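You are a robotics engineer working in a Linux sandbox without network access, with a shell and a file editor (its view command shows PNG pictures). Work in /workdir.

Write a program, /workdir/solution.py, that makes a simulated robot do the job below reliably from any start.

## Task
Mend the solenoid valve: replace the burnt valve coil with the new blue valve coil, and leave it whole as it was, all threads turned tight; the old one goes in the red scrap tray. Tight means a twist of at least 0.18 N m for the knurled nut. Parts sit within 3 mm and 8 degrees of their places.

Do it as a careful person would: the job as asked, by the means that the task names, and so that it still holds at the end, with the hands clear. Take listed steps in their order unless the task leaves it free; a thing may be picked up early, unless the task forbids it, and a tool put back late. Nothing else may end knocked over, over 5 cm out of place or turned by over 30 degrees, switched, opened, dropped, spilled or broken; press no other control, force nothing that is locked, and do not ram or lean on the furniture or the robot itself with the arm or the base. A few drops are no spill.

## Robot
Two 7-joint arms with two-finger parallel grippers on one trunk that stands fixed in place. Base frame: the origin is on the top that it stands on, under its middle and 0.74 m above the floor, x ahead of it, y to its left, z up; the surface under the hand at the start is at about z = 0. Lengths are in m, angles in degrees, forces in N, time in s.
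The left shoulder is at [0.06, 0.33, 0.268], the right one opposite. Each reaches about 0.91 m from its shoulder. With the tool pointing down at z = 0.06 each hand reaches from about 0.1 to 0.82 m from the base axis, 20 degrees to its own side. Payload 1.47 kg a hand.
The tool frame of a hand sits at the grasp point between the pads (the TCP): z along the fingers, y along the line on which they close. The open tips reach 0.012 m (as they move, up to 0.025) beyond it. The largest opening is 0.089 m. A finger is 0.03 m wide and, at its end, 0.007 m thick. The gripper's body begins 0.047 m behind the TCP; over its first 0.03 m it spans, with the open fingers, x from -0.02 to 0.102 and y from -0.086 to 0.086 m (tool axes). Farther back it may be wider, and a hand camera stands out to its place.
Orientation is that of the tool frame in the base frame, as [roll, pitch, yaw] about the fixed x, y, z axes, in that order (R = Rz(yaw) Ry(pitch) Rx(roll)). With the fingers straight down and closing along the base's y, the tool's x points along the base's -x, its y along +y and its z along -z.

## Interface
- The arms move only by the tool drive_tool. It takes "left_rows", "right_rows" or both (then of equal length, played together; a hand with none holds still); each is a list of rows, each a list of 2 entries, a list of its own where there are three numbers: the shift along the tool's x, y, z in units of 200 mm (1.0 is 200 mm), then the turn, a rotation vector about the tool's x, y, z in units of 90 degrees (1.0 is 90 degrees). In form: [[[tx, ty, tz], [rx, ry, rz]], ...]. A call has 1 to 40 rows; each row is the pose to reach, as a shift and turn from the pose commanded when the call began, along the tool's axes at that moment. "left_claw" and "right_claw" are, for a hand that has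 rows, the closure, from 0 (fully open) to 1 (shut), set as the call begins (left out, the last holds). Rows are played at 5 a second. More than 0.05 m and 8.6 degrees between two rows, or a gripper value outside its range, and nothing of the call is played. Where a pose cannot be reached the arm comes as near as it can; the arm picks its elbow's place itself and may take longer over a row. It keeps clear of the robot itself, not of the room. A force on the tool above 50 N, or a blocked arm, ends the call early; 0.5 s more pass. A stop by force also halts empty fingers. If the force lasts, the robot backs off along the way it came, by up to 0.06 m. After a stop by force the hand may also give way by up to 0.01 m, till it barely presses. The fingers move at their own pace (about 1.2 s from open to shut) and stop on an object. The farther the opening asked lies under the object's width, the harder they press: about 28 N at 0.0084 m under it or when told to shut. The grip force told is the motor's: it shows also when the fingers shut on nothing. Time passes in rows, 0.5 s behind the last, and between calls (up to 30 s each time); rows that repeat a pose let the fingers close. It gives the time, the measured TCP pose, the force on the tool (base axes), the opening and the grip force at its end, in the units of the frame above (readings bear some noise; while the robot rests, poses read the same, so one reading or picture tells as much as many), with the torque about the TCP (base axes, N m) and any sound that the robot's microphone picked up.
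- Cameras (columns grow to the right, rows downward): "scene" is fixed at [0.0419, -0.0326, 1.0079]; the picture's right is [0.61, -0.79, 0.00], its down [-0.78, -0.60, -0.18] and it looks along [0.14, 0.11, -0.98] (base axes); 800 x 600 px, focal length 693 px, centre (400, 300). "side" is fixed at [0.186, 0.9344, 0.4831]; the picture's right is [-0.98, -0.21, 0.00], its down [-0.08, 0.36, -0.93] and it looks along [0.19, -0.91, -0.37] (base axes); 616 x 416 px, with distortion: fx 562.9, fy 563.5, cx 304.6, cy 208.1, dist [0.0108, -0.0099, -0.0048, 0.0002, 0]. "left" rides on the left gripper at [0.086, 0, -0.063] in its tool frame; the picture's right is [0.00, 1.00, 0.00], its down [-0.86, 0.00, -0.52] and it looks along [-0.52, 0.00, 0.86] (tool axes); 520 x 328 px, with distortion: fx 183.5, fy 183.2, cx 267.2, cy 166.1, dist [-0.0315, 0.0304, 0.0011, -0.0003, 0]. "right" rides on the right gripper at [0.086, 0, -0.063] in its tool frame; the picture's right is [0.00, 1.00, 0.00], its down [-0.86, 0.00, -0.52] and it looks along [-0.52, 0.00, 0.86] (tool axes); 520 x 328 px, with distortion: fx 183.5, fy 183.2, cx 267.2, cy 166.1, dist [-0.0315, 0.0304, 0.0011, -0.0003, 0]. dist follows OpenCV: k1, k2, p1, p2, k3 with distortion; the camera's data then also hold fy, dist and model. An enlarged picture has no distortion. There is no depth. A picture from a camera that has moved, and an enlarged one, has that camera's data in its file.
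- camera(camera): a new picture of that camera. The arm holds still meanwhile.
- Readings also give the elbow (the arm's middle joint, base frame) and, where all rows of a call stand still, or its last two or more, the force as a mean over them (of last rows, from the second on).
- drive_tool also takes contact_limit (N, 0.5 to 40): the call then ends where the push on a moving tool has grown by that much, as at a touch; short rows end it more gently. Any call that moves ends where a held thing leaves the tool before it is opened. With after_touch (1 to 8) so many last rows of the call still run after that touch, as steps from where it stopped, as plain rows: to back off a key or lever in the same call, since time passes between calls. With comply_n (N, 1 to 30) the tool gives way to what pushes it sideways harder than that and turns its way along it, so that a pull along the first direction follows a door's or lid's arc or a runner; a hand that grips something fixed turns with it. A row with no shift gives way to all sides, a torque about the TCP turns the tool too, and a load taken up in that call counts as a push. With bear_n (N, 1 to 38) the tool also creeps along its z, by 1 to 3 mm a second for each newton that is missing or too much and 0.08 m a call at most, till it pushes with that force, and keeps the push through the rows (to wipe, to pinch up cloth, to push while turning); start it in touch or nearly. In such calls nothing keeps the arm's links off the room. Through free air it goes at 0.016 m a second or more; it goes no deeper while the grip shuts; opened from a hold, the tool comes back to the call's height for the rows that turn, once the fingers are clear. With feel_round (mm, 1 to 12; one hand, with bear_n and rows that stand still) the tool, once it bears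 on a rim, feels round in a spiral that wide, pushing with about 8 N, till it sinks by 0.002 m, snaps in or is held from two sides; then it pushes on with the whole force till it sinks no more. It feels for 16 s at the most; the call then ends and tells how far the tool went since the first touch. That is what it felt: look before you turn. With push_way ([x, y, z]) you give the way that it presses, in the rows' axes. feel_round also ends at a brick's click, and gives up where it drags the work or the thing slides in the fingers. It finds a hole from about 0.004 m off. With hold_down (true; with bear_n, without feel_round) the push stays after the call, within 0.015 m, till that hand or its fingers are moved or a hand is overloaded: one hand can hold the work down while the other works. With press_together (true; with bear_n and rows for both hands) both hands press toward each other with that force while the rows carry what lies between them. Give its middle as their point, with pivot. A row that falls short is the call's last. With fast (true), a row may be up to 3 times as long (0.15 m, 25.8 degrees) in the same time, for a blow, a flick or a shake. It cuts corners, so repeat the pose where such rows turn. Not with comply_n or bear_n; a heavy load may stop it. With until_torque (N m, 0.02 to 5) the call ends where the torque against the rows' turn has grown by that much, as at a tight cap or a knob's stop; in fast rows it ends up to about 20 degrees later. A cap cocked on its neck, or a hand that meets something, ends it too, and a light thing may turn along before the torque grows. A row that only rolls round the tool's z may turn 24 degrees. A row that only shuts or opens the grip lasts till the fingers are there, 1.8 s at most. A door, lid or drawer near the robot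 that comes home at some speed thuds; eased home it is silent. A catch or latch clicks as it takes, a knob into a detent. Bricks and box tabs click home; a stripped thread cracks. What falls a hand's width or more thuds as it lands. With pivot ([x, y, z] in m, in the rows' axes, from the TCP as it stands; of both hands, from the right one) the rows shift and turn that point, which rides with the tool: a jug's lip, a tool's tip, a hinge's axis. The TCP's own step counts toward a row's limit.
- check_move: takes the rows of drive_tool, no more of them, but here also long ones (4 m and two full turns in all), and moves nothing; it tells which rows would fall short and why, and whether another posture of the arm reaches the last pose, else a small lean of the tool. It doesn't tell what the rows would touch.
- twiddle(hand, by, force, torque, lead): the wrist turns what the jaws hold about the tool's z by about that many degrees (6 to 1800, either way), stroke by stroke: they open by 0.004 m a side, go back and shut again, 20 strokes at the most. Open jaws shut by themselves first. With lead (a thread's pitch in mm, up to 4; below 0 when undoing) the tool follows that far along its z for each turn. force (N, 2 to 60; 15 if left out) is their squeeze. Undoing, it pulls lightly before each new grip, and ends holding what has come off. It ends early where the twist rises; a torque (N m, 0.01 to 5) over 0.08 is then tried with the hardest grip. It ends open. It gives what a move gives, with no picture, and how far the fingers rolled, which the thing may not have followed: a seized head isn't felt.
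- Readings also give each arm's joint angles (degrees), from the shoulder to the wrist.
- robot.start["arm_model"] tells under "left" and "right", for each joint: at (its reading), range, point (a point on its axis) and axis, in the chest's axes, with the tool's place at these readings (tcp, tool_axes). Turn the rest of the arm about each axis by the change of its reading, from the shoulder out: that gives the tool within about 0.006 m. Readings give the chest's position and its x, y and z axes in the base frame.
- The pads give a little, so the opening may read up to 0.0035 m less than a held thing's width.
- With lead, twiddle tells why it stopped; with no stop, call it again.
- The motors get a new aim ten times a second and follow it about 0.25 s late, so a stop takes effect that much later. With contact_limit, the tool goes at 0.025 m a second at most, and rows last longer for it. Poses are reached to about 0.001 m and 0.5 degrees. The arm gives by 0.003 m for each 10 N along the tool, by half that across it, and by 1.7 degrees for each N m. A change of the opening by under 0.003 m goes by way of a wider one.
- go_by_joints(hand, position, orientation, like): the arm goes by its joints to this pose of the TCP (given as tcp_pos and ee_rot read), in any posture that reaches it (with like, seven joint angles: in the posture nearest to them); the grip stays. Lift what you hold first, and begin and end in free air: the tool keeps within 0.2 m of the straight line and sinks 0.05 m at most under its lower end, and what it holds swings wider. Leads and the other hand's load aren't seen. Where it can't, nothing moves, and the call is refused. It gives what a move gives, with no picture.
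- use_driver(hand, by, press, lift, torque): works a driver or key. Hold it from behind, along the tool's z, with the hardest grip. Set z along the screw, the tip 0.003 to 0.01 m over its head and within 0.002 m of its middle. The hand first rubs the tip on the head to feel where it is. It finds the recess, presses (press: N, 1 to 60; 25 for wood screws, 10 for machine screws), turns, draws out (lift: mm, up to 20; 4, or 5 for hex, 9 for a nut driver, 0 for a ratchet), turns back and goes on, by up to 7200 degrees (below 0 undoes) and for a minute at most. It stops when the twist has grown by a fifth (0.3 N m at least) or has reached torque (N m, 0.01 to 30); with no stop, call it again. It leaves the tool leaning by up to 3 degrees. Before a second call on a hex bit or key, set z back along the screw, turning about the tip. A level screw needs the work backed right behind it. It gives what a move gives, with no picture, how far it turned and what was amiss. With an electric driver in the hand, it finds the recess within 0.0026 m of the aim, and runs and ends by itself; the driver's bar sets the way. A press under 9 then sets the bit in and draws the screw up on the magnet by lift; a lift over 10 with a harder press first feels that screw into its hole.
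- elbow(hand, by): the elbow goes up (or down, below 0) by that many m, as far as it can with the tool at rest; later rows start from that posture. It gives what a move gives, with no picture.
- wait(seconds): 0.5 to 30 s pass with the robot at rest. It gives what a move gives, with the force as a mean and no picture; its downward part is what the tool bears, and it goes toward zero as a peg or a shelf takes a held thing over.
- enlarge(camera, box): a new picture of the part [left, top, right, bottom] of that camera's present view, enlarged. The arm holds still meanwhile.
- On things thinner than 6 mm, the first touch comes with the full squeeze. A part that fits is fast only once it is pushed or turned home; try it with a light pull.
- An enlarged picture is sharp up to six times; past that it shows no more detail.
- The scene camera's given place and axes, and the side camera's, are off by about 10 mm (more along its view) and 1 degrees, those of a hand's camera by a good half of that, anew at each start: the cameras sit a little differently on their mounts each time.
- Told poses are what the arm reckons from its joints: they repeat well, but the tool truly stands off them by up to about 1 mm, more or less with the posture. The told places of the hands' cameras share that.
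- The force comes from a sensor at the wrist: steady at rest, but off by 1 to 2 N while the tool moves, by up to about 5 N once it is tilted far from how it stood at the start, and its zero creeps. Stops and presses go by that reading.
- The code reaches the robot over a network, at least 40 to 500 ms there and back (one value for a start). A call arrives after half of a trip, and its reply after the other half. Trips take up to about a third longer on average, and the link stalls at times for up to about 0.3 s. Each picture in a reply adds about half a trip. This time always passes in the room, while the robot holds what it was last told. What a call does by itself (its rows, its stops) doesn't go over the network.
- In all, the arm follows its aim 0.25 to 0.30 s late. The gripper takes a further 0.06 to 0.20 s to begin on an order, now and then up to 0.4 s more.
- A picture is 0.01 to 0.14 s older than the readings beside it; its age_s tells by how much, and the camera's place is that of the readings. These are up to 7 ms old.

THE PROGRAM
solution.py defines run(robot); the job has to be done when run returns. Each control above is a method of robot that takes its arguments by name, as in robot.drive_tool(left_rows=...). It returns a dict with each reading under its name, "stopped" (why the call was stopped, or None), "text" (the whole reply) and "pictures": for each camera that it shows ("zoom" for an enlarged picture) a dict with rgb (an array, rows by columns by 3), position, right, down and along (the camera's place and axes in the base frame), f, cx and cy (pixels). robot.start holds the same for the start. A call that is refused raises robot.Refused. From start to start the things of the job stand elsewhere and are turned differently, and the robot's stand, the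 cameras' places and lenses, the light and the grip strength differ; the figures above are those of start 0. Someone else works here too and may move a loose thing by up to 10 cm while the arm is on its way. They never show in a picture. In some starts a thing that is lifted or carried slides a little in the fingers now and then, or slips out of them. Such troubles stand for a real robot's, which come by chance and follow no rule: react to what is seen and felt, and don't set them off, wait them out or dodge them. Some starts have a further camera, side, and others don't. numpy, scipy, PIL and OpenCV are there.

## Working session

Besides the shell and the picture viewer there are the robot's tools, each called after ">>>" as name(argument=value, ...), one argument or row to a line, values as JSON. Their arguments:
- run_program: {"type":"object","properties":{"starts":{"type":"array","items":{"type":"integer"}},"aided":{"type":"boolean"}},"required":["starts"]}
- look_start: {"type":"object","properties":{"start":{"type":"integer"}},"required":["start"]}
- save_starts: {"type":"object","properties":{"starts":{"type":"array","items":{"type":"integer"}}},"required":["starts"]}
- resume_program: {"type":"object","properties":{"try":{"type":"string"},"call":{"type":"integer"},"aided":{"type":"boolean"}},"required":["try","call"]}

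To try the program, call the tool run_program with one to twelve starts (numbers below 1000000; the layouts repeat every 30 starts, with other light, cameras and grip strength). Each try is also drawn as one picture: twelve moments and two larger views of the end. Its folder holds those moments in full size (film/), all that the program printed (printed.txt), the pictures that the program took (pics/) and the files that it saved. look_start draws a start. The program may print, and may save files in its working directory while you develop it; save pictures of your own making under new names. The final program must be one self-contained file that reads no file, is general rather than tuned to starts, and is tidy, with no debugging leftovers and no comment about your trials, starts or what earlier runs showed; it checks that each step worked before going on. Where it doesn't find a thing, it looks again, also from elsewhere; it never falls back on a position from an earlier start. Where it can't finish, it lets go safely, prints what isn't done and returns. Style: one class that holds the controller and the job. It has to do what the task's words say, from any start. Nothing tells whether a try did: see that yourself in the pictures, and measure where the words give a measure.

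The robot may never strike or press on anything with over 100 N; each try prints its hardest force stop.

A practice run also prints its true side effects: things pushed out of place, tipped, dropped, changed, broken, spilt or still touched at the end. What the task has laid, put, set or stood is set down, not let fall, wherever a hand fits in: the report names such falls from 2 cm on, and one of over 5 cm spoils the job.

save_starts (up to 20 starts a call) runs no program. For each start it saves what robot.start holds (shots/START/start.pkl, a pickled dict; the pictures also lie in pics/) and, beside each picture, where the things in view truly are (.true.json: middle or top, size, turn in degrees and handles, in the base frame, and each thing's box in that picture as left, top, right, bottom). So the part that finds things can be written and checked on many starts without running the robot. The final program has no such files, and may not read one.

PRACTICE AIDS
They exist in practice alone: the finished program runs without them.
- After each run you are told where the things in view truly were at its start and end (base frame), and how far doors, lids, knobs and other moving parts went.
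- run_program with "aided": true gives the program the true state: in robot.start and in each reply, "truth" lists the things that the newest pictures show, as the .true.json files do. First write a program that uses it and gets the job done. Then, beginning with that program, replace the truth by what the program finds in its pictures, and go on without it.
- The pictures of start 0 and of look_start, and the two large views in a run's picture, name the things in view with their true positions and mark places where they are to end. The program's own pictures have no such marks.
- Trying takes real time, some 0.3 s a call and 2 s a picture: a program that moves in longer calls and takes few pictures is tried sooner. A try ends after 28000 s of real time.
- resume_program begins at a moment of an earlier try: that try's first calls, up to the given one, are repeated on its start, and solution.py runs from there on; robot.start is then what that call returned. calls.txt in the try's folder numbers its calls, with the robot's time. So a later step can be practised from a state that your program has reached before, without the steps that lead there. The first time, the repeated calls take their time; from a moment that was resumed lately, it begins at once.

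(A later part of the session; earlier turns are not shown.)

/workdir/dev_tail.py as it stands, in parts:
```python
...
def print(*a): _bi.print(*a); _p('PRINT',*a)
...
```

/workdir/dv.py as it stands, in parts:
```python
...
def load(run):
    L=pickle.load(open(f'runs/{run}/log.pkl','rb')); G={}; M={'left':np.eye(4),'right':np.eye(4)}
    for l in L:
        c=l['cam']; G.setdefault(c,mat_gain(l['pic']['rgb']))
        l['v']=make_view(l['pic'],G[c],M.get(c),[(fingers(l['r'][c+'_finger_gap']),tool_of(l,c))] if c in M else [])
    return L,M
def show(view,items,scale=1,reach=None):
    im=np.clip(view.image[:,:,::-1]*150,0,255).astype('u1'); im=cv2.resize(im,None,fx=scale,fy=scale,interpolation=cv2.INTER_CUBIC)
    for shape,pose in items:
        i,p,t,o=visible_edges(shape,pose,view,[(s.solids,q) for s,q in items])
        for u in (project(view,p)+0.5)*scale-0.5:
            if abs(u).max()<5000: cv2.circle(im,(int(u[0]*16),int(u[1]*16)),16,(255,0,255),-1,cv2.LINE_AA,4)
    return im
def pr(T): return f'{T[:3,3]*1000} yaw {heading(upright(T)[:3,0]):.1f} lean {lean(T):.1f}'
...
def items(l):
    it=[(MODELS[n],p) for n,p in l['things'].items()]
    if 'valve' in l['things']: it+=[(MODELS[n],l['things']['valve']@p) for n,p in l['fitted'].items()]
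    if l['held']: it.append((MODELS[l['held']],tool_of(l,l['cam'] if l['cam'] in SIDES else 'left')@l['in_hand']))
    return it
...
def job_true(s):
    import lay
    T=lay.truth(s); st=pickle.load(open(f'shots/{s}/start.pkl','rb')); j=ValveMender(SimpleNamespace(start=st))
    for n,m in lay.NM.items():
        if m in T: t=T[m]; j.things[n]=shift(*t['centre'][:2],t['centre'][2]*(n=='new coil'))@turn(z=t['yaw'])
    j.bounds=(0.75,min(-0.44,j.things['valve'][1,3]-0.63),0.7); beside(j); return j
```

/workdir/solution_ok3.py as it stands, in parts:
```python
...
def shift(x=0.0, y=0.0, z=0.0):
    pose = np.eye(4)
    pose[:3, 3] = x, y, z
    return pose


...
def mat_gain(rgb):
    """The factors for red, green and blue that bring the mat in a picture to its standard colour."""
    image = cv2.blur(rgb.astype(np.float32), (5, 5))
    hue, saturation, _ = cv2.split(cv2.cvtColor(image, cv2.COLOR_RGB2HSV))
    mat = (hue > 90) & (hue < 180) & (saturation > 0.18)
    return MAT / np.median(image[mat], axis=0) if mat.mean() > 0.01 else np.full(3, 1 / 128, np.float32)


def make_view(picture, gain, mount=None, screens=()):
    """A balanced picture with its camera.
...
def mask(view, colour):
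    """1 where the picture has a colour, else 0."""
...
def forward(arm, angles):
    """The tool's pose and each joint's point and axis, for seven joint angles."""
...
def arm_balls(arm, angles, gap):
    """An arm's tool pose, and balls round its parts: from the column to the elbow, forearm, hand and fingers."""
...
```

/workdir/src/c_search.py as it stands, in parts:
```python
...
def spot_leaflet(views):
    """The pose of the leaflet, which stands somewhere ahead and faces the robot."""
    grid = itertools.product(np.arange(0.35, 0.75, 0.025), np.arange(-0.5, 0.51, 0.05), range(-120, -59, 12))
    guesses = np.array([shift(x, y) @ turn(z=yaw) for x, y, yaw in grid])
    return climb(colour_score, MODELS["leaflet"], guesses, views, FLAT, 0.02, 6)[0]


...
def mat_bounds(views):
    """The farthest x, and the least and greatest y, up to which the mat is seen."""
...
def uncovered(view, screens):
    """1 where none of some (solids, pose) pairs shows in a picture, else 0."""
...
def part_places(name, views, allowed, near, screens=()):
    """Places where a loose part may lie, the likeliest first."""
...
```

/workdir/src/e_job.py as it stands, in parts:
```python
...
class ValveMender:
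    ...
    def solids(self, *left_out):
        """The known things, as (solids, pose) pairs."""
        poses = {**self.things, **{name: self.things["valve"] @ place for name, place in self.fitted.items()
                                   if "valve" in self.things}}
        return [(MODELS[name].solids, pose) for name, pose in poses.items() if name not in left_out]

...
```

```bash
cd /workdir && ls runs/037_start2019/pics | tr '\n' ' '; echo; cat fin.py; cat dev_tail.py; cat mkres.py; cat lg.sh
```

```text
000_left.json 000_left.png 000_right.json 000_right.png 000_scene.json 000_scene.png 000_side.json 000_side.png 003_scene.json 003_scene.png 004_right.json 004_right.png 005_left.json 005_left.png 006_side.json 006_side.png 010_left.json 010_left.png 013_zoom.json 013_zoom.png 014_zoom.json 014_zoom.png 016_zoom.json 016_zoom.png 017_zoom.json 017_zoom.png 020_zoom.json 020_zoom.png 021_zoom.json 021_zoom.png 023_zoom.json 023_zoom.png 024_zoom.json 024_zoom.png 029_zoom.json 029_zoom.png 030_zoom.json 030_zoom.png 032_zoom.json 032_zoom.png 033_zoom.json 033_zoom.png 040_zoom.json 040_zoom.png 041_zoom.json 041_zoom.png 043_zoom.json 043_zoom.png 044_zoom.json 044_zoom.png 050_zoom.json 050_zoom.png 051_zoom.json 051_zoom.png 053_zoom.json 053_zoom.png 054_zoom.json 054_zoom.png 061_zoom.json 061_zoom.png 062_zoom.json 062_zoom.png 064_zoom.json 064_zoom.png 065_zoom.json 065_zoom.png 070_zoom.json 070_zoom.png 077_zoom.json 077_zoom.png 078_zoom.json 078_zoom.png 082_zoom.json 082_zoom.png 087_zoom.json 087_zoom.png 090_left.json 090_left.png 091_zoom.json 091_zoom.png 096_zoom.json 096_zoom.png 101_zoom.json 101_zoom.png 103_zoom.json 103_zoom.png 106_zoom.json 106_zoom.png 112_zoom.json 112_zoom.png 116_zoom.json 116_zoom.png 124_zoom.json 124_zoom.png 126_zoom.json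 126_zoom.png 128_zoom.json 128_zoom.png 129_left.json 129_left.png 132_zoom.json 132_zoom.png 134_zoom.json 134_zoom.png 136_zoom.json 136_zoom.png 155_zoom.json 155_zoom.png 164_zoom.json 164_zoom.png 172_zoom.json 172_zoom.png 174_zoom.json 174_zoom.png 178_zoom.json 178_zoom.png 181_left.json 181_left.png 185_zoom.json 185_zoom.png 189_zoom.json 189_zoom.png 192_zoom.json 192_zoom.png 193_zoom.json 193_zoom.png 194_zoom.json 194_zoom.png 197_zoom.json 197_zoom.png 198_zoom.json 198_zoom.png 199_zoom.json 199_zoom.png 207_zoom.json 207_zoom.png 208_zoom.json 208_zoom.png 209_zoom.json 209_zoom.png 211_zoom.json 211_zoom.png 216_zoom.json 216_zoom.png 220_zoom.json 220_zoom.png 221_left.json 221_left.png 223_scene.json 223_scene.png 224_right.json 224_right.png 225_left.json 225_left.png 226_side.json 226_side.png 228_zoom.json 228_zoom.png 230_zoom.json 230_zoom.png 232_zoom.json 232_zoom.png 234_zoom.json 234_zoom.png 237_zoom.json 237_zoom.png 241_zoom.json 241_zoom.png 243_zoom.json 243_zoom.png 245_scene.json 245_scene.png 246_right.json 246_right.png 247_left.json 247_left.png 248_side.json 248_side.png 250_zoom.json 250_zoom.png 252_zoom.json 252_zoom.png 256_zoom.json 256_zoom.png 258_scene.json 258_scene.png 259_right.json 259_right.png 260_left.json 260_left.png 261_side.json 261_side.png 263_zoom.json 263_zoom.png 265_zoom.json 265_zoom.png 267_zoom.json 267_zoom.png 270_scene.json 270_scene.png 271_right.json 271_right.png 272_left.json 272_left.png 273_side.json 273_side.png 275_zoom.json 275_zoom.png 279_zoom.json 279_zoom.png 283_zoom.json 283_zoom.png 285_zoom.json 285_zoom.png 289_zoom.json 289_zoom.png 292_zoom.json 292_zoom.png 294_zoom.json 294_zoom.png 296_zoom.json 296_zoom.png 300_zoom.json 300_zoom.png 302_zoom.json 302_zoom.png 304_zoom.json 304_zoom.png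 308_zoom.json 308_zoom.png 312_zoom.json 312_zoom.png 314_zoom.json 314_zoom.png 316_zoom.json 316_zoom.png 318_zoom.json 318_zoom.png 321_zoom.json 321_zoom.png 324_zoom.json 324_zoom.png 326_zoom.json 326_zoom.png 328_zoom.json 328_zoom.png 330_zoom.json 330_zoom.png 335_right.json 335_right.png 337_zoom.json 337_zoom.png 338_zoom.json 338_zoom.png 341_zoom.json 341_zoom.png 342_zoom.json 342_zoom.png 344_zoom.json 344_zoom.png 345_zoom.json 345_zoom.png 347_zoom.json 347_zoom.png 348_zoom.json 348_zoom.png 351_zoom.json 351_zoom.png 353_zoom.json 353_zoom.png 355_zoom.json 355_zoom.png 356_right.json 356_right.png 358_zoom.json 358_zoom.png 360_zoom.json 360_zoom.png 365_zoom.json 365_zoom.png 367_scene.json 367_scene.png 368_right.json 368_right.png 369_left.json 369_left.png 370_side.json 370_side.png 372_zoom.json 372_zoom.png 374_zoom.json 374_zoom.png 376_zoom.json 376_zoom.png 380_zoom.json 380_zoom.png 383_zoom.json 383_zoom.png 388_zoom.json 388_zoom.png 390_zoom.json 390_zoom.png 394_zoom.json 394_zoom.png 396_scene.json 396_scene.png 397_right.json 397_right.png 398_left.json 398_left.png 399_side.json 399_side.png 401_zoom.json 401_zoom.png 403_zoom.json 403_zoom.png 405_zoom.json 405_zoom.png 412_zoom.json 412_zoom.png 414_zoom.json 414_zoom.png 424_zoom.json 424_zoom.png 426_zoom.json 426_zoom.png 431_zoom.json 431_zoom.png 433_zoom.json 433_zoom.png 443_zoom.json 443_zoom.png 445_zoom.json 445_zoom.png 455_zoom.json 455_zoom.png 457_zoom.json 457_zoom.png 
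from dv import *
import json
def final_run(r,hand='left'):
    calls=[l.split() for l in open(f'runs/{r}/calls.txt') if l.split()[0].isdigit()]
    en=[(int(c[0]),float(c[1])) for c in calls if c[3]=='enlarge']; fs=sorted(glob.glob(f'runs/{r}/pics/*zoom.png'))
    def pic(f):
        d=json.load(open(f[:-3]+'json')); d['rgb']=cv2.imread(f)[:,:,::-1]; return d
    gain=mat_gain(pic(sorted(glob.glob(f'runs/{r}/pics/*_{hand}.png'))[1])['rgb']); mount=np.eye(4)
    return {n:(lambda f=f:make_view(pic(f),gain,mount)) for (n,t),f in zip(en,fs)},dict(en),mount
def calib(V,mount,valve):
    views=[V[n]() for n in list(V)[:8]]; g=[(MODELS['valve'],np.eye(4)),(MODELS['old coil'],shift(z=.069)),(MODELS['nut'],shift(z=.0955))]
    valve,_=fit_edges(g,valve,views[::2],FLAT,[20,14,10,6,3],mount=mount)
    valve,s=fit_edges(g,valve,views,FIRM,[3,2,1.5,1,1],mount=mount); print('calib',pr(valve),s,mount[:3,3]*1000,rotation_vector(mount)); return valve


# ================================================================ DEV ONLY
import pickle as _pk, builtins as _bi, time as _tm, traceback as _tb
np.set_printoptions(precision=2,suppress=True,linewidth=200)
_f=open('out.txt','w'); _depth=[0]; _log=[]
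def _p(*a): _bi.print('  '*_depth[0]+' '.join(str(x) for x in a),file=_f,flush=True)
def print(*a): _bi.print(*a); _p('PRINT',*a)
def _s(x):
    if isinstance(x,np.ndarray) and x.shape==(4,4):
        y=x if x[2,2]>-0.3 else x@turn(x=180)
        return '<%.1f %.1f %.1f y%.1f l%.1f%s>'%(*x[:3,3]*1000,heading(upright(y)[:3,0]),lean(y),'' if y is x else 'v')
    if isinstance(x,np.ndarray) and x.size<8: return str((x*1000).round(1))
    if isinstance(x,(float,np.floating)): return '%.4g'%x
    if isinstance(x,(str,int,bool,np.bool_)) or x is None: return str(x)
    if isinstance(x,(tuple,list)): return '('+','.join(_s(y) for y in x[:3])+(',..%d'%len(x) if len(x)>3 else '')+')'
    return '.'
def _trace(n):
    g=getattr(ValveMender,n)
    def w(self,*a,**k):
        _p(n,*[_s(x) for x in a]); _depth[0]+=1
        try: r=g(self,*a,**k)
        finally: _depth[0]-=1
        ex=''
        if n in('track_held','grip'): ex='in_hand '+_s(self.in_hand)+' pitch %.1f'%pitch_of(self.in_hand)
        if n=='calibrate': ex='mount %s %s'%(self.mounts[self.hand][:3,3]*1000,rotation_vector(self.mounts[self.hand]))
        if n=='choose_hand': ex=self.hand
        if n=='survey': ex=str(np.array(self.bounds))+str({k:_s(v) for k,v in self.things.items()})
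        if ex or _s(r) not in('None','.'): _p(' =',n,_s(r),ex)
        return r
    w.__name__=n; setattr(ValveMender,n,w)
for _n in [k for k,v in vars(ValveMender).items() if callable(v) and k[0]!='_' and k not in 'call tool gap angles check_grip solids room strain parking rows drive move rise set_gap passable swing view_of glance zoom on_mat valve_group valve_views load on_stem stroke_strain take in_reach travel travel_to_any circle look_about free_places pose_of force twist other fitting_cost elbow_room route try_any in_tray underside fitting_turns likely_places over_stem edge_away distance'.split()]: _trace(_n)
def _tf(n):
    g=globals()[n]
    def w(*a,**k):
        _q[0]+=1
        try: r=g(*a,**k)
        finally: _q[0]-=1
        if not _q[0]:
            nm=a[0] if isinstance(a[0],str) else next((k for D in(MODELS,BARRELS) for k,v in D.items() if v is a[0][0][0]),'?')
            _p('~',n,nm,_s(r),_tr(nm))
        return r
    globals()[n]=w
_q=[0]; _T={}
_NM={'leaflet':'valve leaflet','tray':'red scrap tray','valve':'solenoid valve','board':'spares board','new coil':'blue valve coil','old coil':'burnt valve coil','nut':'knurled nut'}
def _tr(n):
    t=_T.get(_NM.get(n)); return 'TRUE %s y%.0f t%s'%([round(c*1000) for c in t['centre']],t['yaw'],t.get('tilt')) if t else ''
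for _n in('fit_edges','fit_part','fit_held','find_connector','part_places','spot'): _tf(_n)
class _R:
    def __init__(s,r): s.r=r; s.start=r.start; s.Refused=r.Refused; s.job=None
    def __getattr__(s,n):
        def f(**k):
            j=s.job; h=j.hand
            try: r=getattr(s.r,n)(**k)
            except s.Refused as e: _p('REFUSED',n,str(e)[:150],k if n!='drive_tool' else ''); raise
            for t in r.get('truth') or []:
                if 'centre' in t: _T[t['name']]=t
            if n in('camera','enlarge'):
                pic=list(r['pictures'].values())[0]
                _log.append(dict(pic=pic,cam=k['camera'],tag='/'.join(x.name for x in _tb.extract_stack()[-9:-3] if x.name not in('w','<listcomp>','<genexpr>','mend','attempt','run')),r={a:b for a,b in {**j.readings,**r}.items() if a.startswith(('left','right'))},T=dict(_T),things=dict(j.things),fitted=dict(j.fitted),held=j.held,in_hand=j.in_hand,bounds=j.bounds,mounts={a:b.copy() for a,b in j.mounts.items()}))
                _p('pic',len(_log)-1,k['camera'])
            elif n=='check_move':
                if 'short' in r['text']: _p('check',r['text'][:200])
            else:
                j.readings.update(r); a={x:(round(y,2) if isinstance(y,float) else y) for x,y in k.items() if not x.endswith('rows') and x not in('hand','position','orientation','like')}
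                _p('>',n[:5],h[0],a or '','t%.0f'%r['time_s'],_s(j.tool()),'F',r[h+'_ft_force'],'Tz',r[h+'_torque'][2],'g%.1f'%(r[h+'_finger_gap']*1000),*(['q',[round(x) for x in r[h+'_joint angles']]] if n!='drive_tool' else []),*(['STOP',r['stopped'][:110]] if r['stopped'] else []),*([l for l in r['text'].split('\n') if not l.startswith(('left','right','chest','time_s','stopped'))]))
            return r
        return f
def run(robot):
    R=_R(robot); R.job=j=ValveMender(R); t0=_tm.process_time()
    try: _main(j)
    except Exception: _p(_tb.format_exc()); _bi.print('CRASH',_tb.format_exc()[-300:])
    _p('cpu',_tm.process_time()-t0); _pk.dump(_log,open('log.pkl','wb'))
def _main(j): j.mend()
# mkres.py RUN picindex hand : writes res.py, a dev tail that restores the program's state for resume_program
import pickle,sys,base64,numpy as np
r,i,h=sys.argv[1],int(sys.argv[2]),sys.argv[3]
l=pickle.load(open(f'runs/{r}/log.pkl','rb'))[i]; st=pickle.load(open(f'shots/{int(r.split("start")[1])%30}/start.pkl','rb'))
d=dict(start={k:st[k] for k in('arm_model','chest position')},**{k:l[k] for k in('things','fitted','held','in_hand','bounds','mounts')},hand=h)
open('res.py','w').write(f'''
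import base64 as _b64
_S=_pk.loads(_b64.b64decode({base64.b64encode(pickle.dumps(d))!r}))
def run(robot):
    R=_R(robot); R.start={{**_S.pop('start'),**robot.start}}; R.job=j=ValveMender(R); vars(j).update(_S); j.calibrated={{j.hand}}; j.fallen=True; j.tray_home=j.things['tray']
    for hand, other in itertools.permutations(SIDES):
        idle = arm_balls(j.arms[other], posture(j.arms[other], j.parking(other)), 0.089)
        j.beside[hand] = np.vstack([MAST, idle.upper, idle.fore, idle.hand])
    try:
        for c in('left','right','scene'): j.glance(c)
        print('OK',all(j.attempt(getattr(j,s),6) for s in {sys.argv[4:]!r}))
    except Exception: _p(_tb.format_exc()); _bi.print('CRASH',_tb.format_exc()[-300:])
    _pk.dump(_log,open('log.pkl','wb'))
''')
#!/bin/sh
# lg.sh run : compact log
grep -v "^ *track_\|^ *feel\|= feel\|~ spot\|recognise\|overlook\|park\|^ *grasps\|attempt" runs/$1/out.txt | sed 's/^ *//; s/stopped in row//; s/the force on the tool changed by as much as was asked.*/touch/; s/.contact_limit.: //; s/fit_edges/fe/; s/.[a-z]*_claw.: /c/; s/ ([a-z]* hand)//; s/drive //' | awk '/^pic/{p=p" #"$2; next} {print $0 p; p=""}' | sed 's/ F \[[^]]*\] Tz [-0-9.]*//; s/go_by_joints it found no way there; nothing moved//' | cut -c1-170
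```

```bash
cd /workdir && cat dv.py; cat src/b_vision.py | head -150
```

```text
import pickle,glob,time,mos
for f in sorted(glob.glob('src/[a-x]_*.py')): exec(compile(open(f).read(),f,'exec'))
np.set_printoptions(precision=2,suppress=True,linewidth=170)
def tool_of(l,h):
    T=shift(*l['r'][h+'_tcp_pos']); T[:3,:3]=Rotation.from_euler('xyz',l['r'][h+'_ee_rot'],degrees=True).as_matrix(); return T
def load(run):
    L=pickle.load(open(f'runs/{run}/log.pkl','rb')); G={}; M={'left':np.eye(4),'right':np.eye(4)}
    for l in L:
        c=l['cam']; G.setdefault(c,mat_gain(l['pic']['rgb']))
        l['v']=make_view(l['pic'],G[c],M.get(c),[(fingers(l['r'][c+'_finger_gap']),tool_of(l,c))] if c in M else [])
    return L,M
def show(view,items,scale=1,reach=None):
    im=np.clip(view.image[:,:,::-1]*150,0,255).astype('u1'); im=cv2.resize(im,None,fx=scale,fy=scale,interpolation=cv2.INTER_CUBIC)
    for shape,pose in items:
        i,p,t,o=visible_edges(shape,pose,view,[(s.solids,q) for s,q in items])
        for u in (project(view,p)+0.5)*scale-0.5:
            if abs(u).max()<5000: cv2.circle(im,(int(u[0]*16),int(u[1]*16)),16,(255,0,255),-1,cv2.LINE_AA,4)
    return im
def pr(T): return f'{T[:3,3]*1000} yaw {heading(upright(T)[:3,0]):.1f} lean {lean(T):.1f}'
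def load2(run):
    L=pickle.load(open(f'runs/{run}/log.pkl','rb')); G={}
    for l in L:
        c=l['cam']; G.setdefault(c,mat_gain(l['pic']['rgb']))
        l['v']=make_view(l['pic'],G[c],L[-1]['mounts'].get(c),[(fingers(l['r'][c+'_finger_gap']),tool_of(l,c))] if c in SIDES else [])
    return L
def items(l):
    it=[(MODELS[n],p) for n,p in l['things'].items()]
    if 'valve' in l['things']: it+=[(MODELS[n],l['things']['valve']@p) for n,p in l['fitted'].items()]
    if l['held']: it.append((MODELS[l['held']],tool_of(l,l['cam'] if l['cam'] in SIDES else 'left')@l['in_hand']))
    return it
def job_at(l,hand='left',s=0):
    st=pickle.load(open(f'shots/{s%30}/start.pkl','rb')); j=ValveMender(SimpleNamespace(start=st)); j.readings.update(l['r']); j.hand=hand
    j.things=dict(l['things']); j.fitted=dict(l['fitted']); j.held=l['held']; j.in_hand=l['in_hand']; j.bounds=l['bounds']; beside(j); return j
def beside(self):
    for hand, other in itertools.permutations(SIDES):
        idle = arm_balls(self.arms[other], posture(self.arms[other], self.parking(other)), 0.089)
        self.beside[hand] = np.vstack([MAST, idle.upper, idle.fore, idle.hand])
def job_true(s):
    import lay
    T=lay.truth(s); st=pickle.load(open(f'shots/{s}/start.pkl','rb')); j=ValveMender(SimpleNamespace(start=st))
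    for n,m in lay.NM.items():
        if m in T: t=T[m]; j.things[n]=shift(*t['centre'][:2],t['centre'][2]*(n=='new coil'))@turn(z=t['yaw'])
    j.bounds=(0.75,min(-0.44,j.things['valve'][1,3]-0.63),0.7); beside(j); return j

# ---------------------------------------------------------------- pictures

MAT = np.array([0.72, 1.0, 0.82], np.float32)

# Hue, saturation and brightness ranges, in pictures balanced so that the green mat has the colour MAT.
COLOURS = {
    "green": ((120, 165), (0.16, 0.6), (0.2, 9)),
    "red": ((-15, 12), (0.45, 1), (0.2, 9)),
    "wood": ((30, 62), (0.2, 0.46), (0.55, 9)),
    "brass": ((36, 64), (0.44, 1), (0.2, 9)),
    "brown": ((10, 36), (0.35, 1), (0.1, 0.9)),
    "blue": ((205, 245), (0.4, 1), (0.12, 9)),
    "slate": ((-20, 340), (0, 0.2), (0.3, 1.6)),
    "dark": ((-20, 340), (0, 0.2), (0.1, 0.8)),
    "steel": ((-20, 340), (0, 0.15), (0.5, 9)),
    "cap": ((-20, 340), (0, 0.16), (0.2, 9)),
}

# The mix of red, green and blue that falls where one leaves a face of that colour; zeros for any change.
CONTRAST = {
    "red": (0.7, -0.7, 0), "wood": (1, -0.5, -0.5), "brass": (0.7, 0, -0.7), "blue": (0, -0.7, 0.7),
    "slate": (0.5, -1.2, 0.7), "paper": (1, -1, 0), "brown": (0, 0, 0), "steel": (0, 0, 0), "cap": (0, 0, 0),
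}


def mat_gain(rgb):
    """The factors for red, green and blue that bring the mat in a picture to its standard colour."""
    image = cv2.blur(rgb.astype(np.float32), (5, 5))
    hue, saturation, _ = cv2.split(cv2.cvtColor(image, cv2.COLOR_RGB2HSV))
    mat = (hue > 90) & (hue < 180) & (saturation > 0.18)
    return MAT / np.median(image[mat], axis=0) if mat.mean() > 0.01 else np.full(3, 1 / 128, np.float32)


def make_view(picture, gain, mount=None, screens=()):
    """A balanced picture with its camera.

    mount corrects the camera's told pose; screens are (solids, pose) pairs that may hide things.
    """
    told = shift(*picture["position"])
    told[:3, :3] = Rotation.from_matrix(np.c_[picture["right"], picture["down"], picture["along"]]).as_matrix()
    image = cv2.GaussianBlur(picture["rgb"].astype(np.float32) * gain, (0, 0), 0.8)
    return SimpleNamespace(image=image, told=told, mount=np.eye(4) if mount is None else mount,
                           focus=np.array([picture["f"], picture.get("fy", picture["f"])]),
                           centre=np.array([picture["cx"], picture["cy"]]) - 0.5,
                           distortion=picture.get("dist"), screens=list(screens), masks={})


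def eye(view):
    return view.told @ view.mount


def project(view, points):
    """Pixels of points; those behind or far beside the camera fall outside the picture."""
    local = apply(inverse(eye(view)), points)
    plane = np.clip(local[..., :2] / np.maximum(local[..., 2:], 1e-4), -9, 9)
    if view.distortion is not None:
        k1, k2, p1, p2, k3 = view.distortion
        square = (plane ** 2).sum(axis=-1, keepdims=True)
        radial = 1 + np.minimum(square, 3) * (k1 + np.minimum(square, 3) * (k2 + square * k3))
        plane = plane * (radial + 2 * plane @ np.array([[p2], [p1]])) + square * [p2, p1]
    return plane * view.focus + view.centre


def on_level(view, pixels, height):
    """Where the rays through pixels meet a level plane."""
    plane = (np.asarray(pixels, float) - view.centre) / view.focus
    if view.distortion is not None:
        plane = cv2.undistortPoints(plane[:, None], np.eye(3), np.array(view.distortion, float))[:, 0]
    camera = eye(view)
    rays = np.c_[plane, np.ones(len(plane))] @ camera[:3, :3].T
    return camera[:3, 3] + rays * (height - camera[2, 3]) / np.minimum(rays[:, 2:], -1e-3)


def read(image, pixels, outside=0.0):
    """The picture's values at pixels, interpolated."""
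    flat = pixels.reshape(-1, 2).astype(np.float32)
    grid = np.pad(flat, ((0, 1024 - len(flat) % 1024), (0, 0))).reshape(-1, 1024, 2)
    values = cv2.remap(image, grid, None, cv2.INTER_LINEAR, borderValue=(outside,) * 4)
    return values.reshape((-1,) + image.shape[2:])[:len(flat)].reshape(pixels.shape[:-1] + image.shape[2:])


def mask(view, colour):
    """1 where the picture has a colour, else 0."""
    if colour not in view.masks:
        hsv = cv2.cvtColor(view.image, cv2.COLOR_RGB2HSV)
        hsv[..., 0] = (hsv[..., 0] + 20) % 360 - 20
        low, high = np.transpose(COLOURS[colour])
        view.masks[colour] = ((hsv >= low) & (hsv <= high)).all(axis=2).astype(np.float32)
    return view.masks[colour]


# ---------------------------------------------------------------- fitting models to pictures

def visible_edges(shape, pose, view, screens):
    """The numbers of the edge samples that a camera sees, their points, tangents and outward ways."""
    edges, camera = shape.edges, eye(view)[:3, 3]
    toward = unit(apply(inverse(pose), camera) - edges.point)
    outline = (edges.beyond * toward).sum(axis=1) <= 0
    index = np.flatnonzero(((edges.normal * toward).sum(axis=1) > 0) & (edges.border | outline))
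    points = apply(pose, edges.point[index])
    free = np.ones(len(index), bool)
    for solids, at in [(shape.solids, pose), *screens, *view.screens]:
        free &= ~crosses(solids, at, points, camera)
    for solid in shape.solids:
        if solid.colours[0] not in ("", "steel"):
            backed = crosses([solid], pose, points, 2 * points - camera) & outline[index]
            free &= ~(backed & (edges.colour[index] == solid.colours[0]))
    index, points = index[free], points[free]
    tangents = edges.tangent[index] @ pose[:3, :3].T
    return index, points, tangents, unit(np.cross(tangents, camera - points))


def measure_edges(shape, pose, view, reach, screens=()):
    """For each visible edge sample, how far outward the picture shows its edge, and how clearly."""
    index, points, tangents, outward = visible_edges(shape, pose, view, screens)
    pixel = apart(pose, eye(view)) / view.focus[0]
    step = max(reach / 12, pixel / 2)
    across = np.arange(-14, 15)[:, None, None] * step * outward[:, None, None]
    along = np.arange(-2, 3)[:, None] * max(pixel, 0.3 * MM) * tangents[:, None, None]
    profile = read(view.image, project(view, points[:, None, None] + across + along), np.nan).mean(axis=2)
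    inside = np.isfinite(profile[:, 10:19]).all(axis=(1, 2)) & (shape.edges.size[index] > 2 * reach)
    fall = np.nan_to_num(profile[:, :-2] - profile[:, 2:]) * max(1.0, 2 * pixel / step)
    contrast = np.array([CONTRAST[colour] for colour in shape.edges.colour[index]]).reshape(-1, 1, 3)
    strength = np.where(contrast.any(axis=2), (fall * contrast).sum(axis=2), 0.3 * np.linalg.norm(fall, axis=2))
    left, middle, right = strength[:, :-2], strength[:, 1:-1], strength[:, 2:]
    peaks = np.where((middle >= left) & (middle >= right), middle, 0)
    best = (np.arange(len(index)), (peaks * np.exp(-(np.arange(-12, 13) / 10) ** 2)).argmax(axis=1))
    between = 0.5 * (right - left)[best] / np.maximum((2 * middle - left - right)[best], 1e-6)
    weight = np.clip((peaks[best] - 0.025) / 0.05, 0, 1)
    offset = (best[1] - 12 + np.clip(between, -0.5, 0.5)) * step
    return SimpleNamespace(index=index[inside], point=points[inside], outward=outward[inside],
                           offset=offset[inside], weight=weight[inside], pixel=pixel)


# Which shifts along the base's axes, and which turns about its own, a thing is free to make.
FREE = (1, 1, 1, 1, 1, 1)
FLAT = (1, 1, 0, 0, 0, 1)
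FIRM = (1, 1, 0, 1, 1, 1)
LEVEL = (1, 1, 1, 0, 0, 1)
ROUND = (1, 1, 1, 1, 1, 0)
SPIN = (0, 0, 0, 0, 0, 1)
SHIFTS = (1, 1, 1, 0, 0, 0)


def fit_edges(group, pose, views, freedom, reaches, screens=(), mount=None):
    """Move a rigid group of (model, place) pairs till its edges lie on those of the pictures.

    freedom tells which shifts and turns are free; reaches are the search widths in mm, round by
    round. A mount that the views share is fitted too, in place. Gives the pose and the share of
```

```bash
cd /workdir && cat > t37.py <<'E'
from dv import *
import json
r='runs/037_start2019/pics/'
def pic(f):
    d=json.load(open(r+f+'.json')); d['rgb']=cv2.imread(r+f+'.png')[:,:,::-1]; return d
G={c:mat_gain(pic(f'{n:03d}_{c}')['rgb']) for n,c in ((3,'scene'),(4,'right'),(5,'left'),(6,'side'))}
def V(f): return make_view(pic(f),G[f[4:]])
first=[V(f) for f in('003_scene','004_right','005_left','006_side')]
print('bounds',mat_bounds(first)); 
for v in first: print(mat_bounds([v]))
j=job_true(9); b=mat_bounds(first); j.bounds=b[0],min(b[1],-.44),max(b[2],.44); j.things['leaflet']=spot_leaflet(first); print(pr(j.things['leaflet']))
j.fitted={'new coil':shift(z=.069)}; j.things.pop('new coil')
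print({k:pr(v) for k,v in j.things.items()})
near=np.array([.3,.05,.01])
ims=[]
for n in (223,245,258,270):
    vs=[V(f'{n+i:03d}_{c}') for i,c in enumerate(G)]
    grey=j.solids('nut','tray','board')
    print(n,[ (p[:2]*1000).round() for p in part_places('nut',vs,j.on_mat,near,grey)])
    for v,c in zip(vs,G):
        print('   ',c,[ (p[:2]*1000).round() for p in part_places('nut',[v],j.on_mat,near,grey)])
        if n==223:
            im=show(v,[]); m=ndimage.binary_opening(mask(v,'steel')*uncovered(v,grey)); im2=im.copy(); im2[m]=(255,0,255); ims+=[cv2.resize(im,(520,340)),cv2.resize(im2,(520,340))]
cv2.imwrite('pics/m.png',np.vstack([np.hstack(ims[i:i+2]) for i in range(0,8,2)]))
E
python3 t37.py
```

```text
bounds (np.float64(0.691296784494421), np.float64(-0.5043564605075235), np.float64(0.8608354773904837))
(np.float64(0.6267506432368187), np.float64(-0.20385267106299315), np.float64(0.8043174333440827))
(np.float64(0.6963757408505057), np.float64(-0.5078695753727449), np.float64(0.6656057740904872))
(np.float64(0.6920184624723045), np.float64(-0.13367057509627714), np.float64(0.863964591751055))
(np.float64(0.4160731014085016), np.float64(0.21489856299625468), np.float64(0.45320676907558555))
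[513.69 241.52   0.  ] yaw -93.4 lean 0.0
{'leaflet': '[513.69 241.52   0.  ] yaw -93.4 lean 0.0', 'tray': '[225. -53.   0.] yaw -73.0 lean 0.0', 'valve': '[244. 196.   0.] yaw -107.0 lean 0.0', 'board': '[267. 387.   0.] yaw -66.0 lean 0.0'}
223 [array([132., -81.]), array([-15.,  34.]), array([214., -25.]), array([41., 20.]), array([ 6., 70.]), array([ -8., -21.]), array([172., 166.]), array([ 476., -122.]), array([ 248., -205.]), array([411., 411.]), array([  57., -265.])]
    scene [array([132., -81.]), array([172., 166.]), array([41., 20.]), array([ 476., -122.]), array([ 248., -205.]), array([-44.,  38.])]
    right [array([214., -25.]), array([ 6., 70.]), array([ -8., -21.])]
    left [array([-15.,  34.]), array([  57., -265.])]
    side [array([411., 411.])]
245 [array([209., -49.]), array([-40.,  55.]), array([ 7., 42.]), array([68., 30.]), array([126., -62.]), array([172., 165.]), array([-32., -35.]), array([ 476., -122.]), array([ 248., -205.]), array([204., 311.]), array([411., 412.]), array([685.,  78.]), array([484., 580.]), array([576., 765.]), array([609., 830.])]
    scene [array([199., -61.]), array([68., 30.]), array([126., -62.]), array([172., 165.]), array([ 476., -122.]), array([ 248., -205.]), array([-44.,  38.])]
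    right [array([214., -25.]), array([ 7., 70.])]
    left [array([-40.,  55.]), array([215., -43.]), array([ 7., 42.]), array([204., 311.]), array([-32., -35.]), array([685.,  78.]), array([484., 580.]), array([576., 765.]), array([609., 830.])]
    side [array([411., 412.])]
258 [array([130., -77.]), array([211., -51.]), array([ 2., 21.]), array([ 7., 69.]), array([432.,  13.]), array([ -9., -21.]), array([173., 164.]), array([-44.,  38.]), array([ 476., -122.]), array([ 248., -205.]), array([422., 376.]), array([411., 416.])]
    scene [array([130., -77.]), array([211., -51.]), array([173., 164.]), array([40., 21.]), array([ 476., -122.]), array([ 248., -205.]), array([-44.,  38.])]
    right [array([214., -25.]), array([ 7., 69.]), array([ -9., -21.])]
    left [array([432.,  13.]), array([ 2., 21.]), array([422., 376.])]
    side [array([411., 416.])]
270 [array([220., -47.]), array([-44.,  38.]), array([ 9., 40.]), array([126., -62.]), array([225., 109.]), array([169., 170.]), array([-35., -40.]), array([ 476., -122.]), array([ 248., -205.]), array([411., 412.]), array([  66., -276.]), array([520., 641.])]
    scene [array([126., -62.]), array([225., 109.]), array([213., -51.]), array([169., 170.]), array([42., 21.]), array([ 476., -122.]), array([ 248., -205.]), array([-44.,  38.])]
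    right [array([214., -25.]), array([ 7., 68.])]
    left [array([-40.,  33.]), array([220., -47.]), array([ 9., 40.]), array([-35., -40.]), array([  66., -276.]), array([520., 641.])]
    side [array([411., 412.])]
```

View /workdir/pics/m.png

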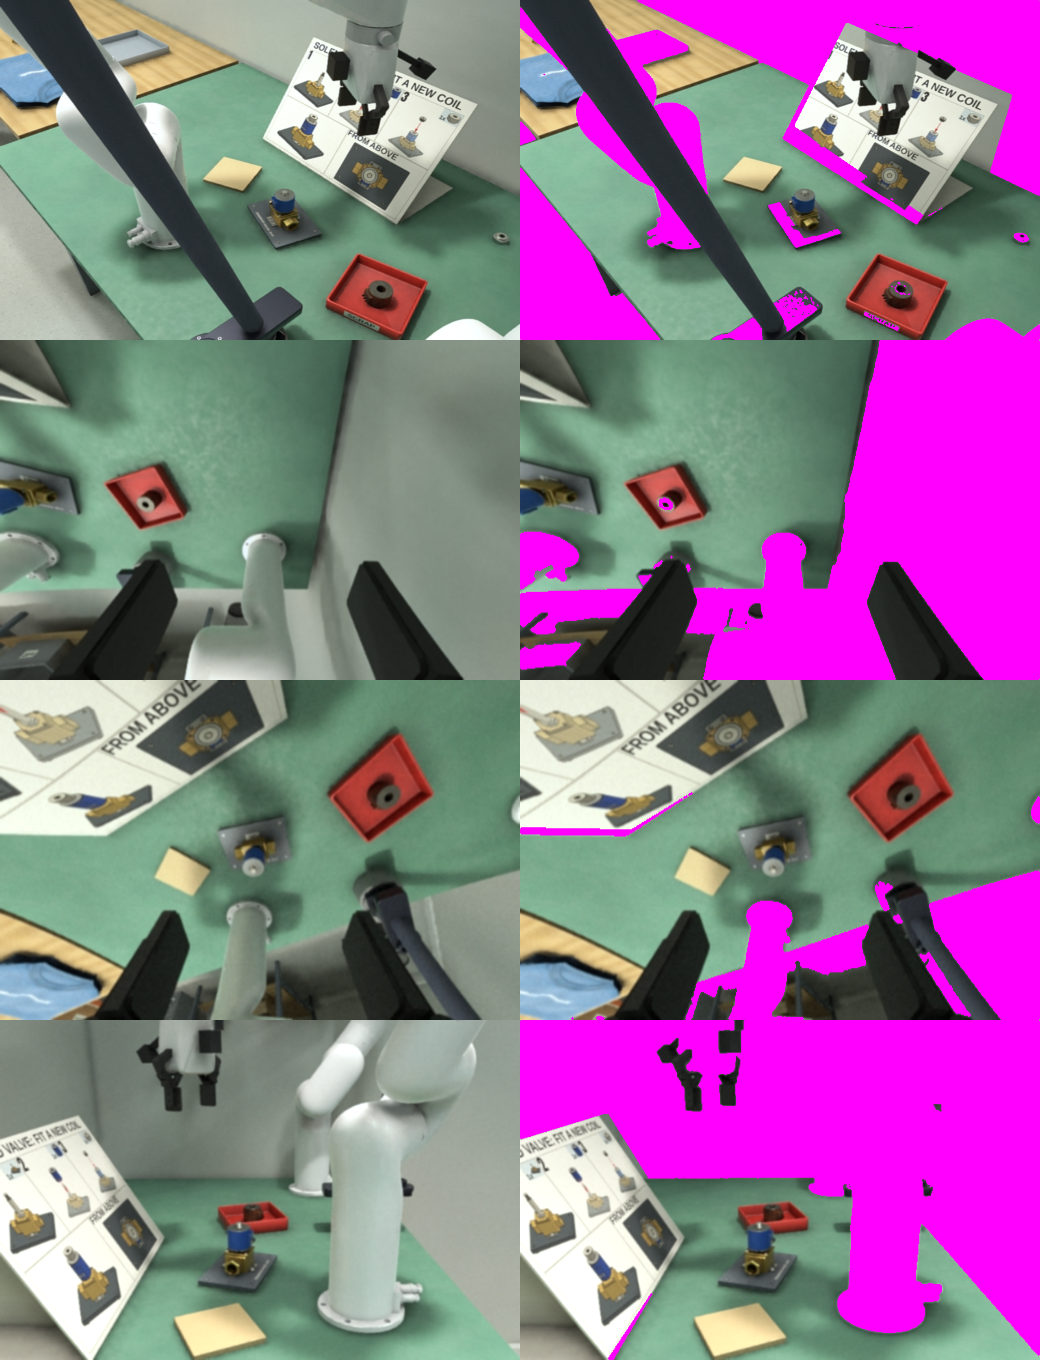

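```bash
cd /workdir && cp solution.py solution_ok4.py && cat > solution.py <<'E'
def run(robot):
    print(robot.start['text'])
    for c in ('scene','side','left','right'): robot.camera(camera=c)
E
python3 - <<'E'
import json,numpy as np
for n in (401,403,405,412,414,424,426,431,433):
    d=json.load(open(f'/workdir/runs/037_start2019/pics/{n}_zoom.json')); p=np.array(d['position']); a=np.array(d['along']); r=np.array(d['right']); dn=np.array(d['down'])
    import cv2; h,w=cv2.imread(f'/workdir/runs/037_start2019/pics/{n}_zoom.png').shape[:2]
    ray=a+r*(w/2-d['cx'])/d['f']+dn*(h/2-d['cy'])/d['f']
    print(n,p.round(3),(p+ray*(0.015-p[2])/ray[2]).round(3))
E
```

```text
401 [0.221 0.113 0.145] [-0.002  0.036  0.015]
403 [0.229 0.    0.168] [ 0.129 -0.078  0.015]
405 [ 0.083 -0.081  0.206] [ 0.133 -0.085  0.015]
412 [0.228 0.001 0.168] [ 0.129 -0.078  0.015]
414 [ 0.083 -0.081  0.207] [ 0.133 -0.085  0.015]
424 [0.228 0.001 0.167] [ 0.13  -0.078  0.015]
426 [ 0.083 -0.081  0.207] [ 0.133 -0.085  0.015]
431 [0.229 0.001 0.168] [ 0.13  -0.078  0.015]
433 [ 0.083 -0.08   0.207] [ 0.132 -0.085  0.015]
```

>>> resume_program(
  try="037_start2019",
  call=370,
)

```text
start 2019: the program ran to its end; ended at 912 s after 4 calls; force stops 0; side effects: none; picture: runs/038_start2019/film.png
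truly, at the start (base frame, m): solenoid valve middle [0.244, 0.196, 0.049], turned -107.0 degrees; blue valve coil middle [0.209, 0.403, 0.029], turned -175.0 degrees; knurled nut middle [0.244, 0.196, 0.095], turned -107.0 degrees; burnt valve coil middle [0.24, 0.197, 0.069], turned -107.0 degrees; red scrap tray top [0.225, -0.053, 0.004], turned 107.0 degrees; valve leaflet middle [0.508, 0.246, 0.133], turned -92.0 degrees; spares board middle [0.267, 0.387, 0.005], turned -66.0 degrees; red scrap tray middle [0.225, -0.053, 0.015], turned -73.0 degrees
truly, at the end (base frame, m): solenoid valve middle [0.243, 0.196, 0.049], turned -107.0 degrees; blue valve coil middle [0.24, 0.197, 0.069], turned -106.0 degrees; burnt valve coil middle [0.22, -0.057, 0.023], turned -120.0 degrees; red scrap tray top [0.225, -0.054, 0.004], turned 107.0 degrees; red scrap tray middle [0.225, -0.054, 0.015], turned -73.0 degrees; spares board middle [0.267, 0.387, 0.005], turned -66.0 degrees; valve leaflet middle [0.508, 0.246, 0.133], turned -92.0 degrees
time_s: 911.0
left_tcp_pos: [0.3501, 0.4499, 0.3602]
left_ee_rot: [-180.0, 0.2, 0.1]
left_ft_force: [0.2, 0.1, -0.5]
left_torque: [-0.01, 0.03, 0.01]
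left_finger_gap: 0.0888
left_gripper_force: 0.0
left_joint angles: [-22.0, -31.2, -0.3, 123.9, -0.3, 87.6, -22.1]
left_elbow: [-0.0392, 0.29, 0.5461]
right_tcp_pos: [0.2171, -0.1472, 0.1146]
right_ee_rot: [-168.2, 17.7, 4.2]
right_ft_force: [-0.2, 0.0, -0.4]
right_torque: [0.01, 0.01, 0.0]
right_finger_gap: 0.0888
right_gripper_force: 0.2
right_joint angles: [27.2, -29.5, 7.0, 164.0, 26.5, 58.3, 14.0]
right_elbow: [-0.031, -0.37, 0.5489]
the right forearm leant on something, up to 41 N
chest position: [-0.0001, -0.0, 0.2681]
chest axes: [[1.0, 0.0, 0.0], [0.0, 1.0, 0.0], [0.0, 0.0, 1.0]]
hardest press of base, trunk or arm so far: 41 N
stops so far: 1
stopped (right hand): the arm was blocked (forearm on something outside); the commanded pose is now the measured one
```

```bash
cd /workdir && cp solution_ok4.py solution.py && ls runs/038_start2019/pics | tail -8 && cat > t38.py <<'E'
from dv import *
import json
r='runs/038_start2019/pics/'
fs=sorted(glob.glob(r+'*.png'))[-4:]
j=job_true(9); arm=j.arms['right']; q=np.array([27.2, -29.5, 7.0, 164.0, 26.5, 58.3, 14.0]); own=arm_balls(arm,q,.089)
print(arm.limits); print(forward(arm,q)[1]); print(own.fore); print(own.upper)
ims=[cv2.resize(cv2.imread(f),(640,430)) for f in fs]
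cv2.imwrite('pics/m.png',np.vstack([np.hstack(ims[:2]),np.hstack(ims[2:])]))
E
python3 t38.py
```

```text
407_scene.json
407_scene.png
408_side.json
408_side.png
409_left.json
409_left.png
410_right.json
410_right.png
[[-175. -116. -175.   -3. -175.  -95. -175.]
 [ 175.  118.  175.  181.  175.  178.  175.]]
[[ 0.06 -0.33  0.27]
 [ 0.06 -0.33  0.27]
 [-0.07 -0.4   0.52]
 [-0.03 -0.37  0.55]
 [ 0.22 -0.22  0.36]
 [ 0.22 -0.22  0.36]
 [ 0.26 -0.17  0.25]]
[[-0.03 -0.37  0.55  0.1 ]
 [ 0.02 -0.34  0.51  0.09]
 [ 0.07 -0.31  0.47  0.08]
 [ 0.12 -0.28  0.44  0.08]
 [ 0.17 -0.25  0.4   0.07]
 [ 0.22 -0.22  0.36  0.07]]
[[ 0.06 -0.33  0.03  0.06]
 [ 0.06 -0.33  0.09  0.06]
 [ 0.06 -0.33  0.15  0.07]
 [ 0.06 -0.33  0.21  0.07]
 [ 0.06 -0.33  0.27  0.07]
 [ 0.09 -0.4   0.27  0.06]
 [ 0.03 -0.26  0.27  0.06]
 [ 0.06 -0.33  0.27  0.09]
 [ 0.03 -0.34  0.32  0.08]
 [ 0.01 -0.36  0.37  0.08]
 [-0.02 -0.37  0.42  0.08]
 [-0.04 -0.38  0.47  0.08]
 [-0.07 -0.4   0.52  0.07]]
```

View /workdir/pics/m.png

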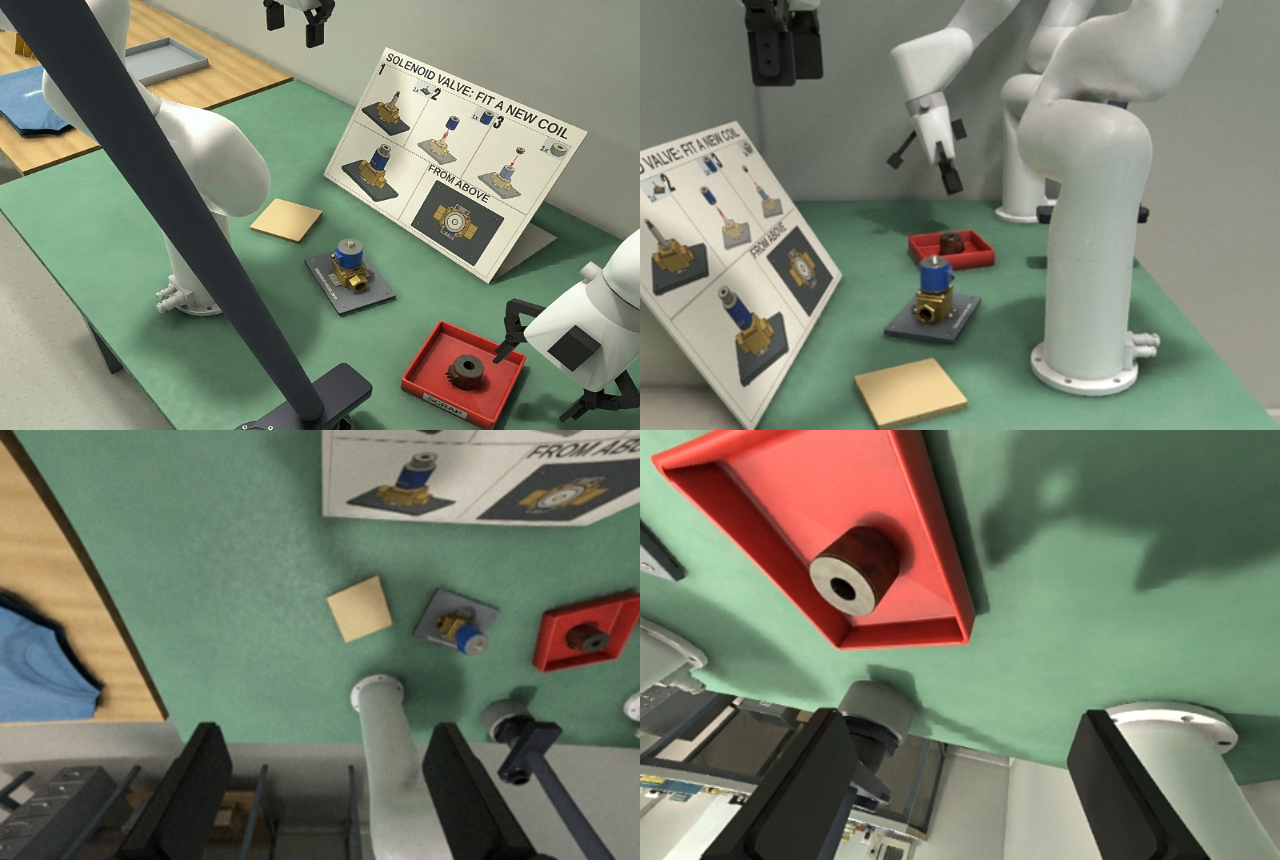

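```bash
cd /workdir && cat > solution.py <<'E'
def run(robot):
    for p,o in (([0.42,0.1,0.52],[90,0,0]),([0.5,-0.15,0.6],[90,0,-30])):
        try:
            r=robot.go_by_joints(hand='left',position=p,orientation=o); print(r['left_tcp_pos'],r['right_elbow'],r['stopped'])
            robot.camera(camera='left'); robot.enlarge(camera='left',box=[130,82,390,246])
        except robot.Refused as e: print(e)
E
```

```text
(no output)
```

>>> resume_program(
  try="037_start2019",
  call=370,
)

```text
start 2019: the program ran to its end; ended at 914 s after 4 calls; force stops 0; side effects: none; picture: runs/039_start2019/film.png
truly, at the start (base frame, m): solenoid valve middle [0.244, 0.196, 0.049], turned -107.0 degrees; blue valve coil middle [0.209, 0.403, 0.029], turned -175.0 degrees; knurled nut middle [0.244, 0.196, 0.095], turned -107.0 degrees; burnt valve coil middle [0.24, 0.197, 0.069], turned -107.0 degrees; red scrap tray top [0.225, -0.053, 0.004], turned 107.0 degrees; valve leaflet middle [0.508, 0.246, 0.133], turned -92.0 degrees; spares board middle [0.267, 0.387, 0.005], turned -66.0 degrees; red scrap tray middle [0.225, -0.053, 0.015], turned -73.0 degrees
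truly, at the end (base frame, m): solenoid valve middle [0.243, 0.196, 0.049], turned -107.0 degrees; blue valve coil middle [0.24, 0.197, 0.069], turned -106.0 degrees; burnt valve coil middle [0.22, -0.057, 0.023], turned -120.0 degrees; red scrap tray top [0.225, -0.054, 0.004], turned 107.0 degrees; red scrap tray middle [0.225, -0.054, 0.015], turned -73.0 degrees
[0.4202, 0.1007, 0.5204] [-0.031, -0.37, 0.5489] None
it found no way there; nothing moved
```

```bash
cd /workdir && cp solution_ok4.py solution.py && python3 - <<'E'
import glob,cv2,numpy as np
fs=sorted(glob.glob('runs/039_start2019/pics/*.png'))[-4:]; print(fs)
ims=[cv2.rotate(cv2.resize(cv2.imread(f),(650,410)),cv2.ROTATE_90_COUNTERCLOCKWISE) for f in fs]
cv2.imwrite('pics/m.png',np.hstack(ims))
E
```

```text
['runs/039_start2019/pics/409_left.png', 'runs/039_start2019/pics/410_zoom.png']
```

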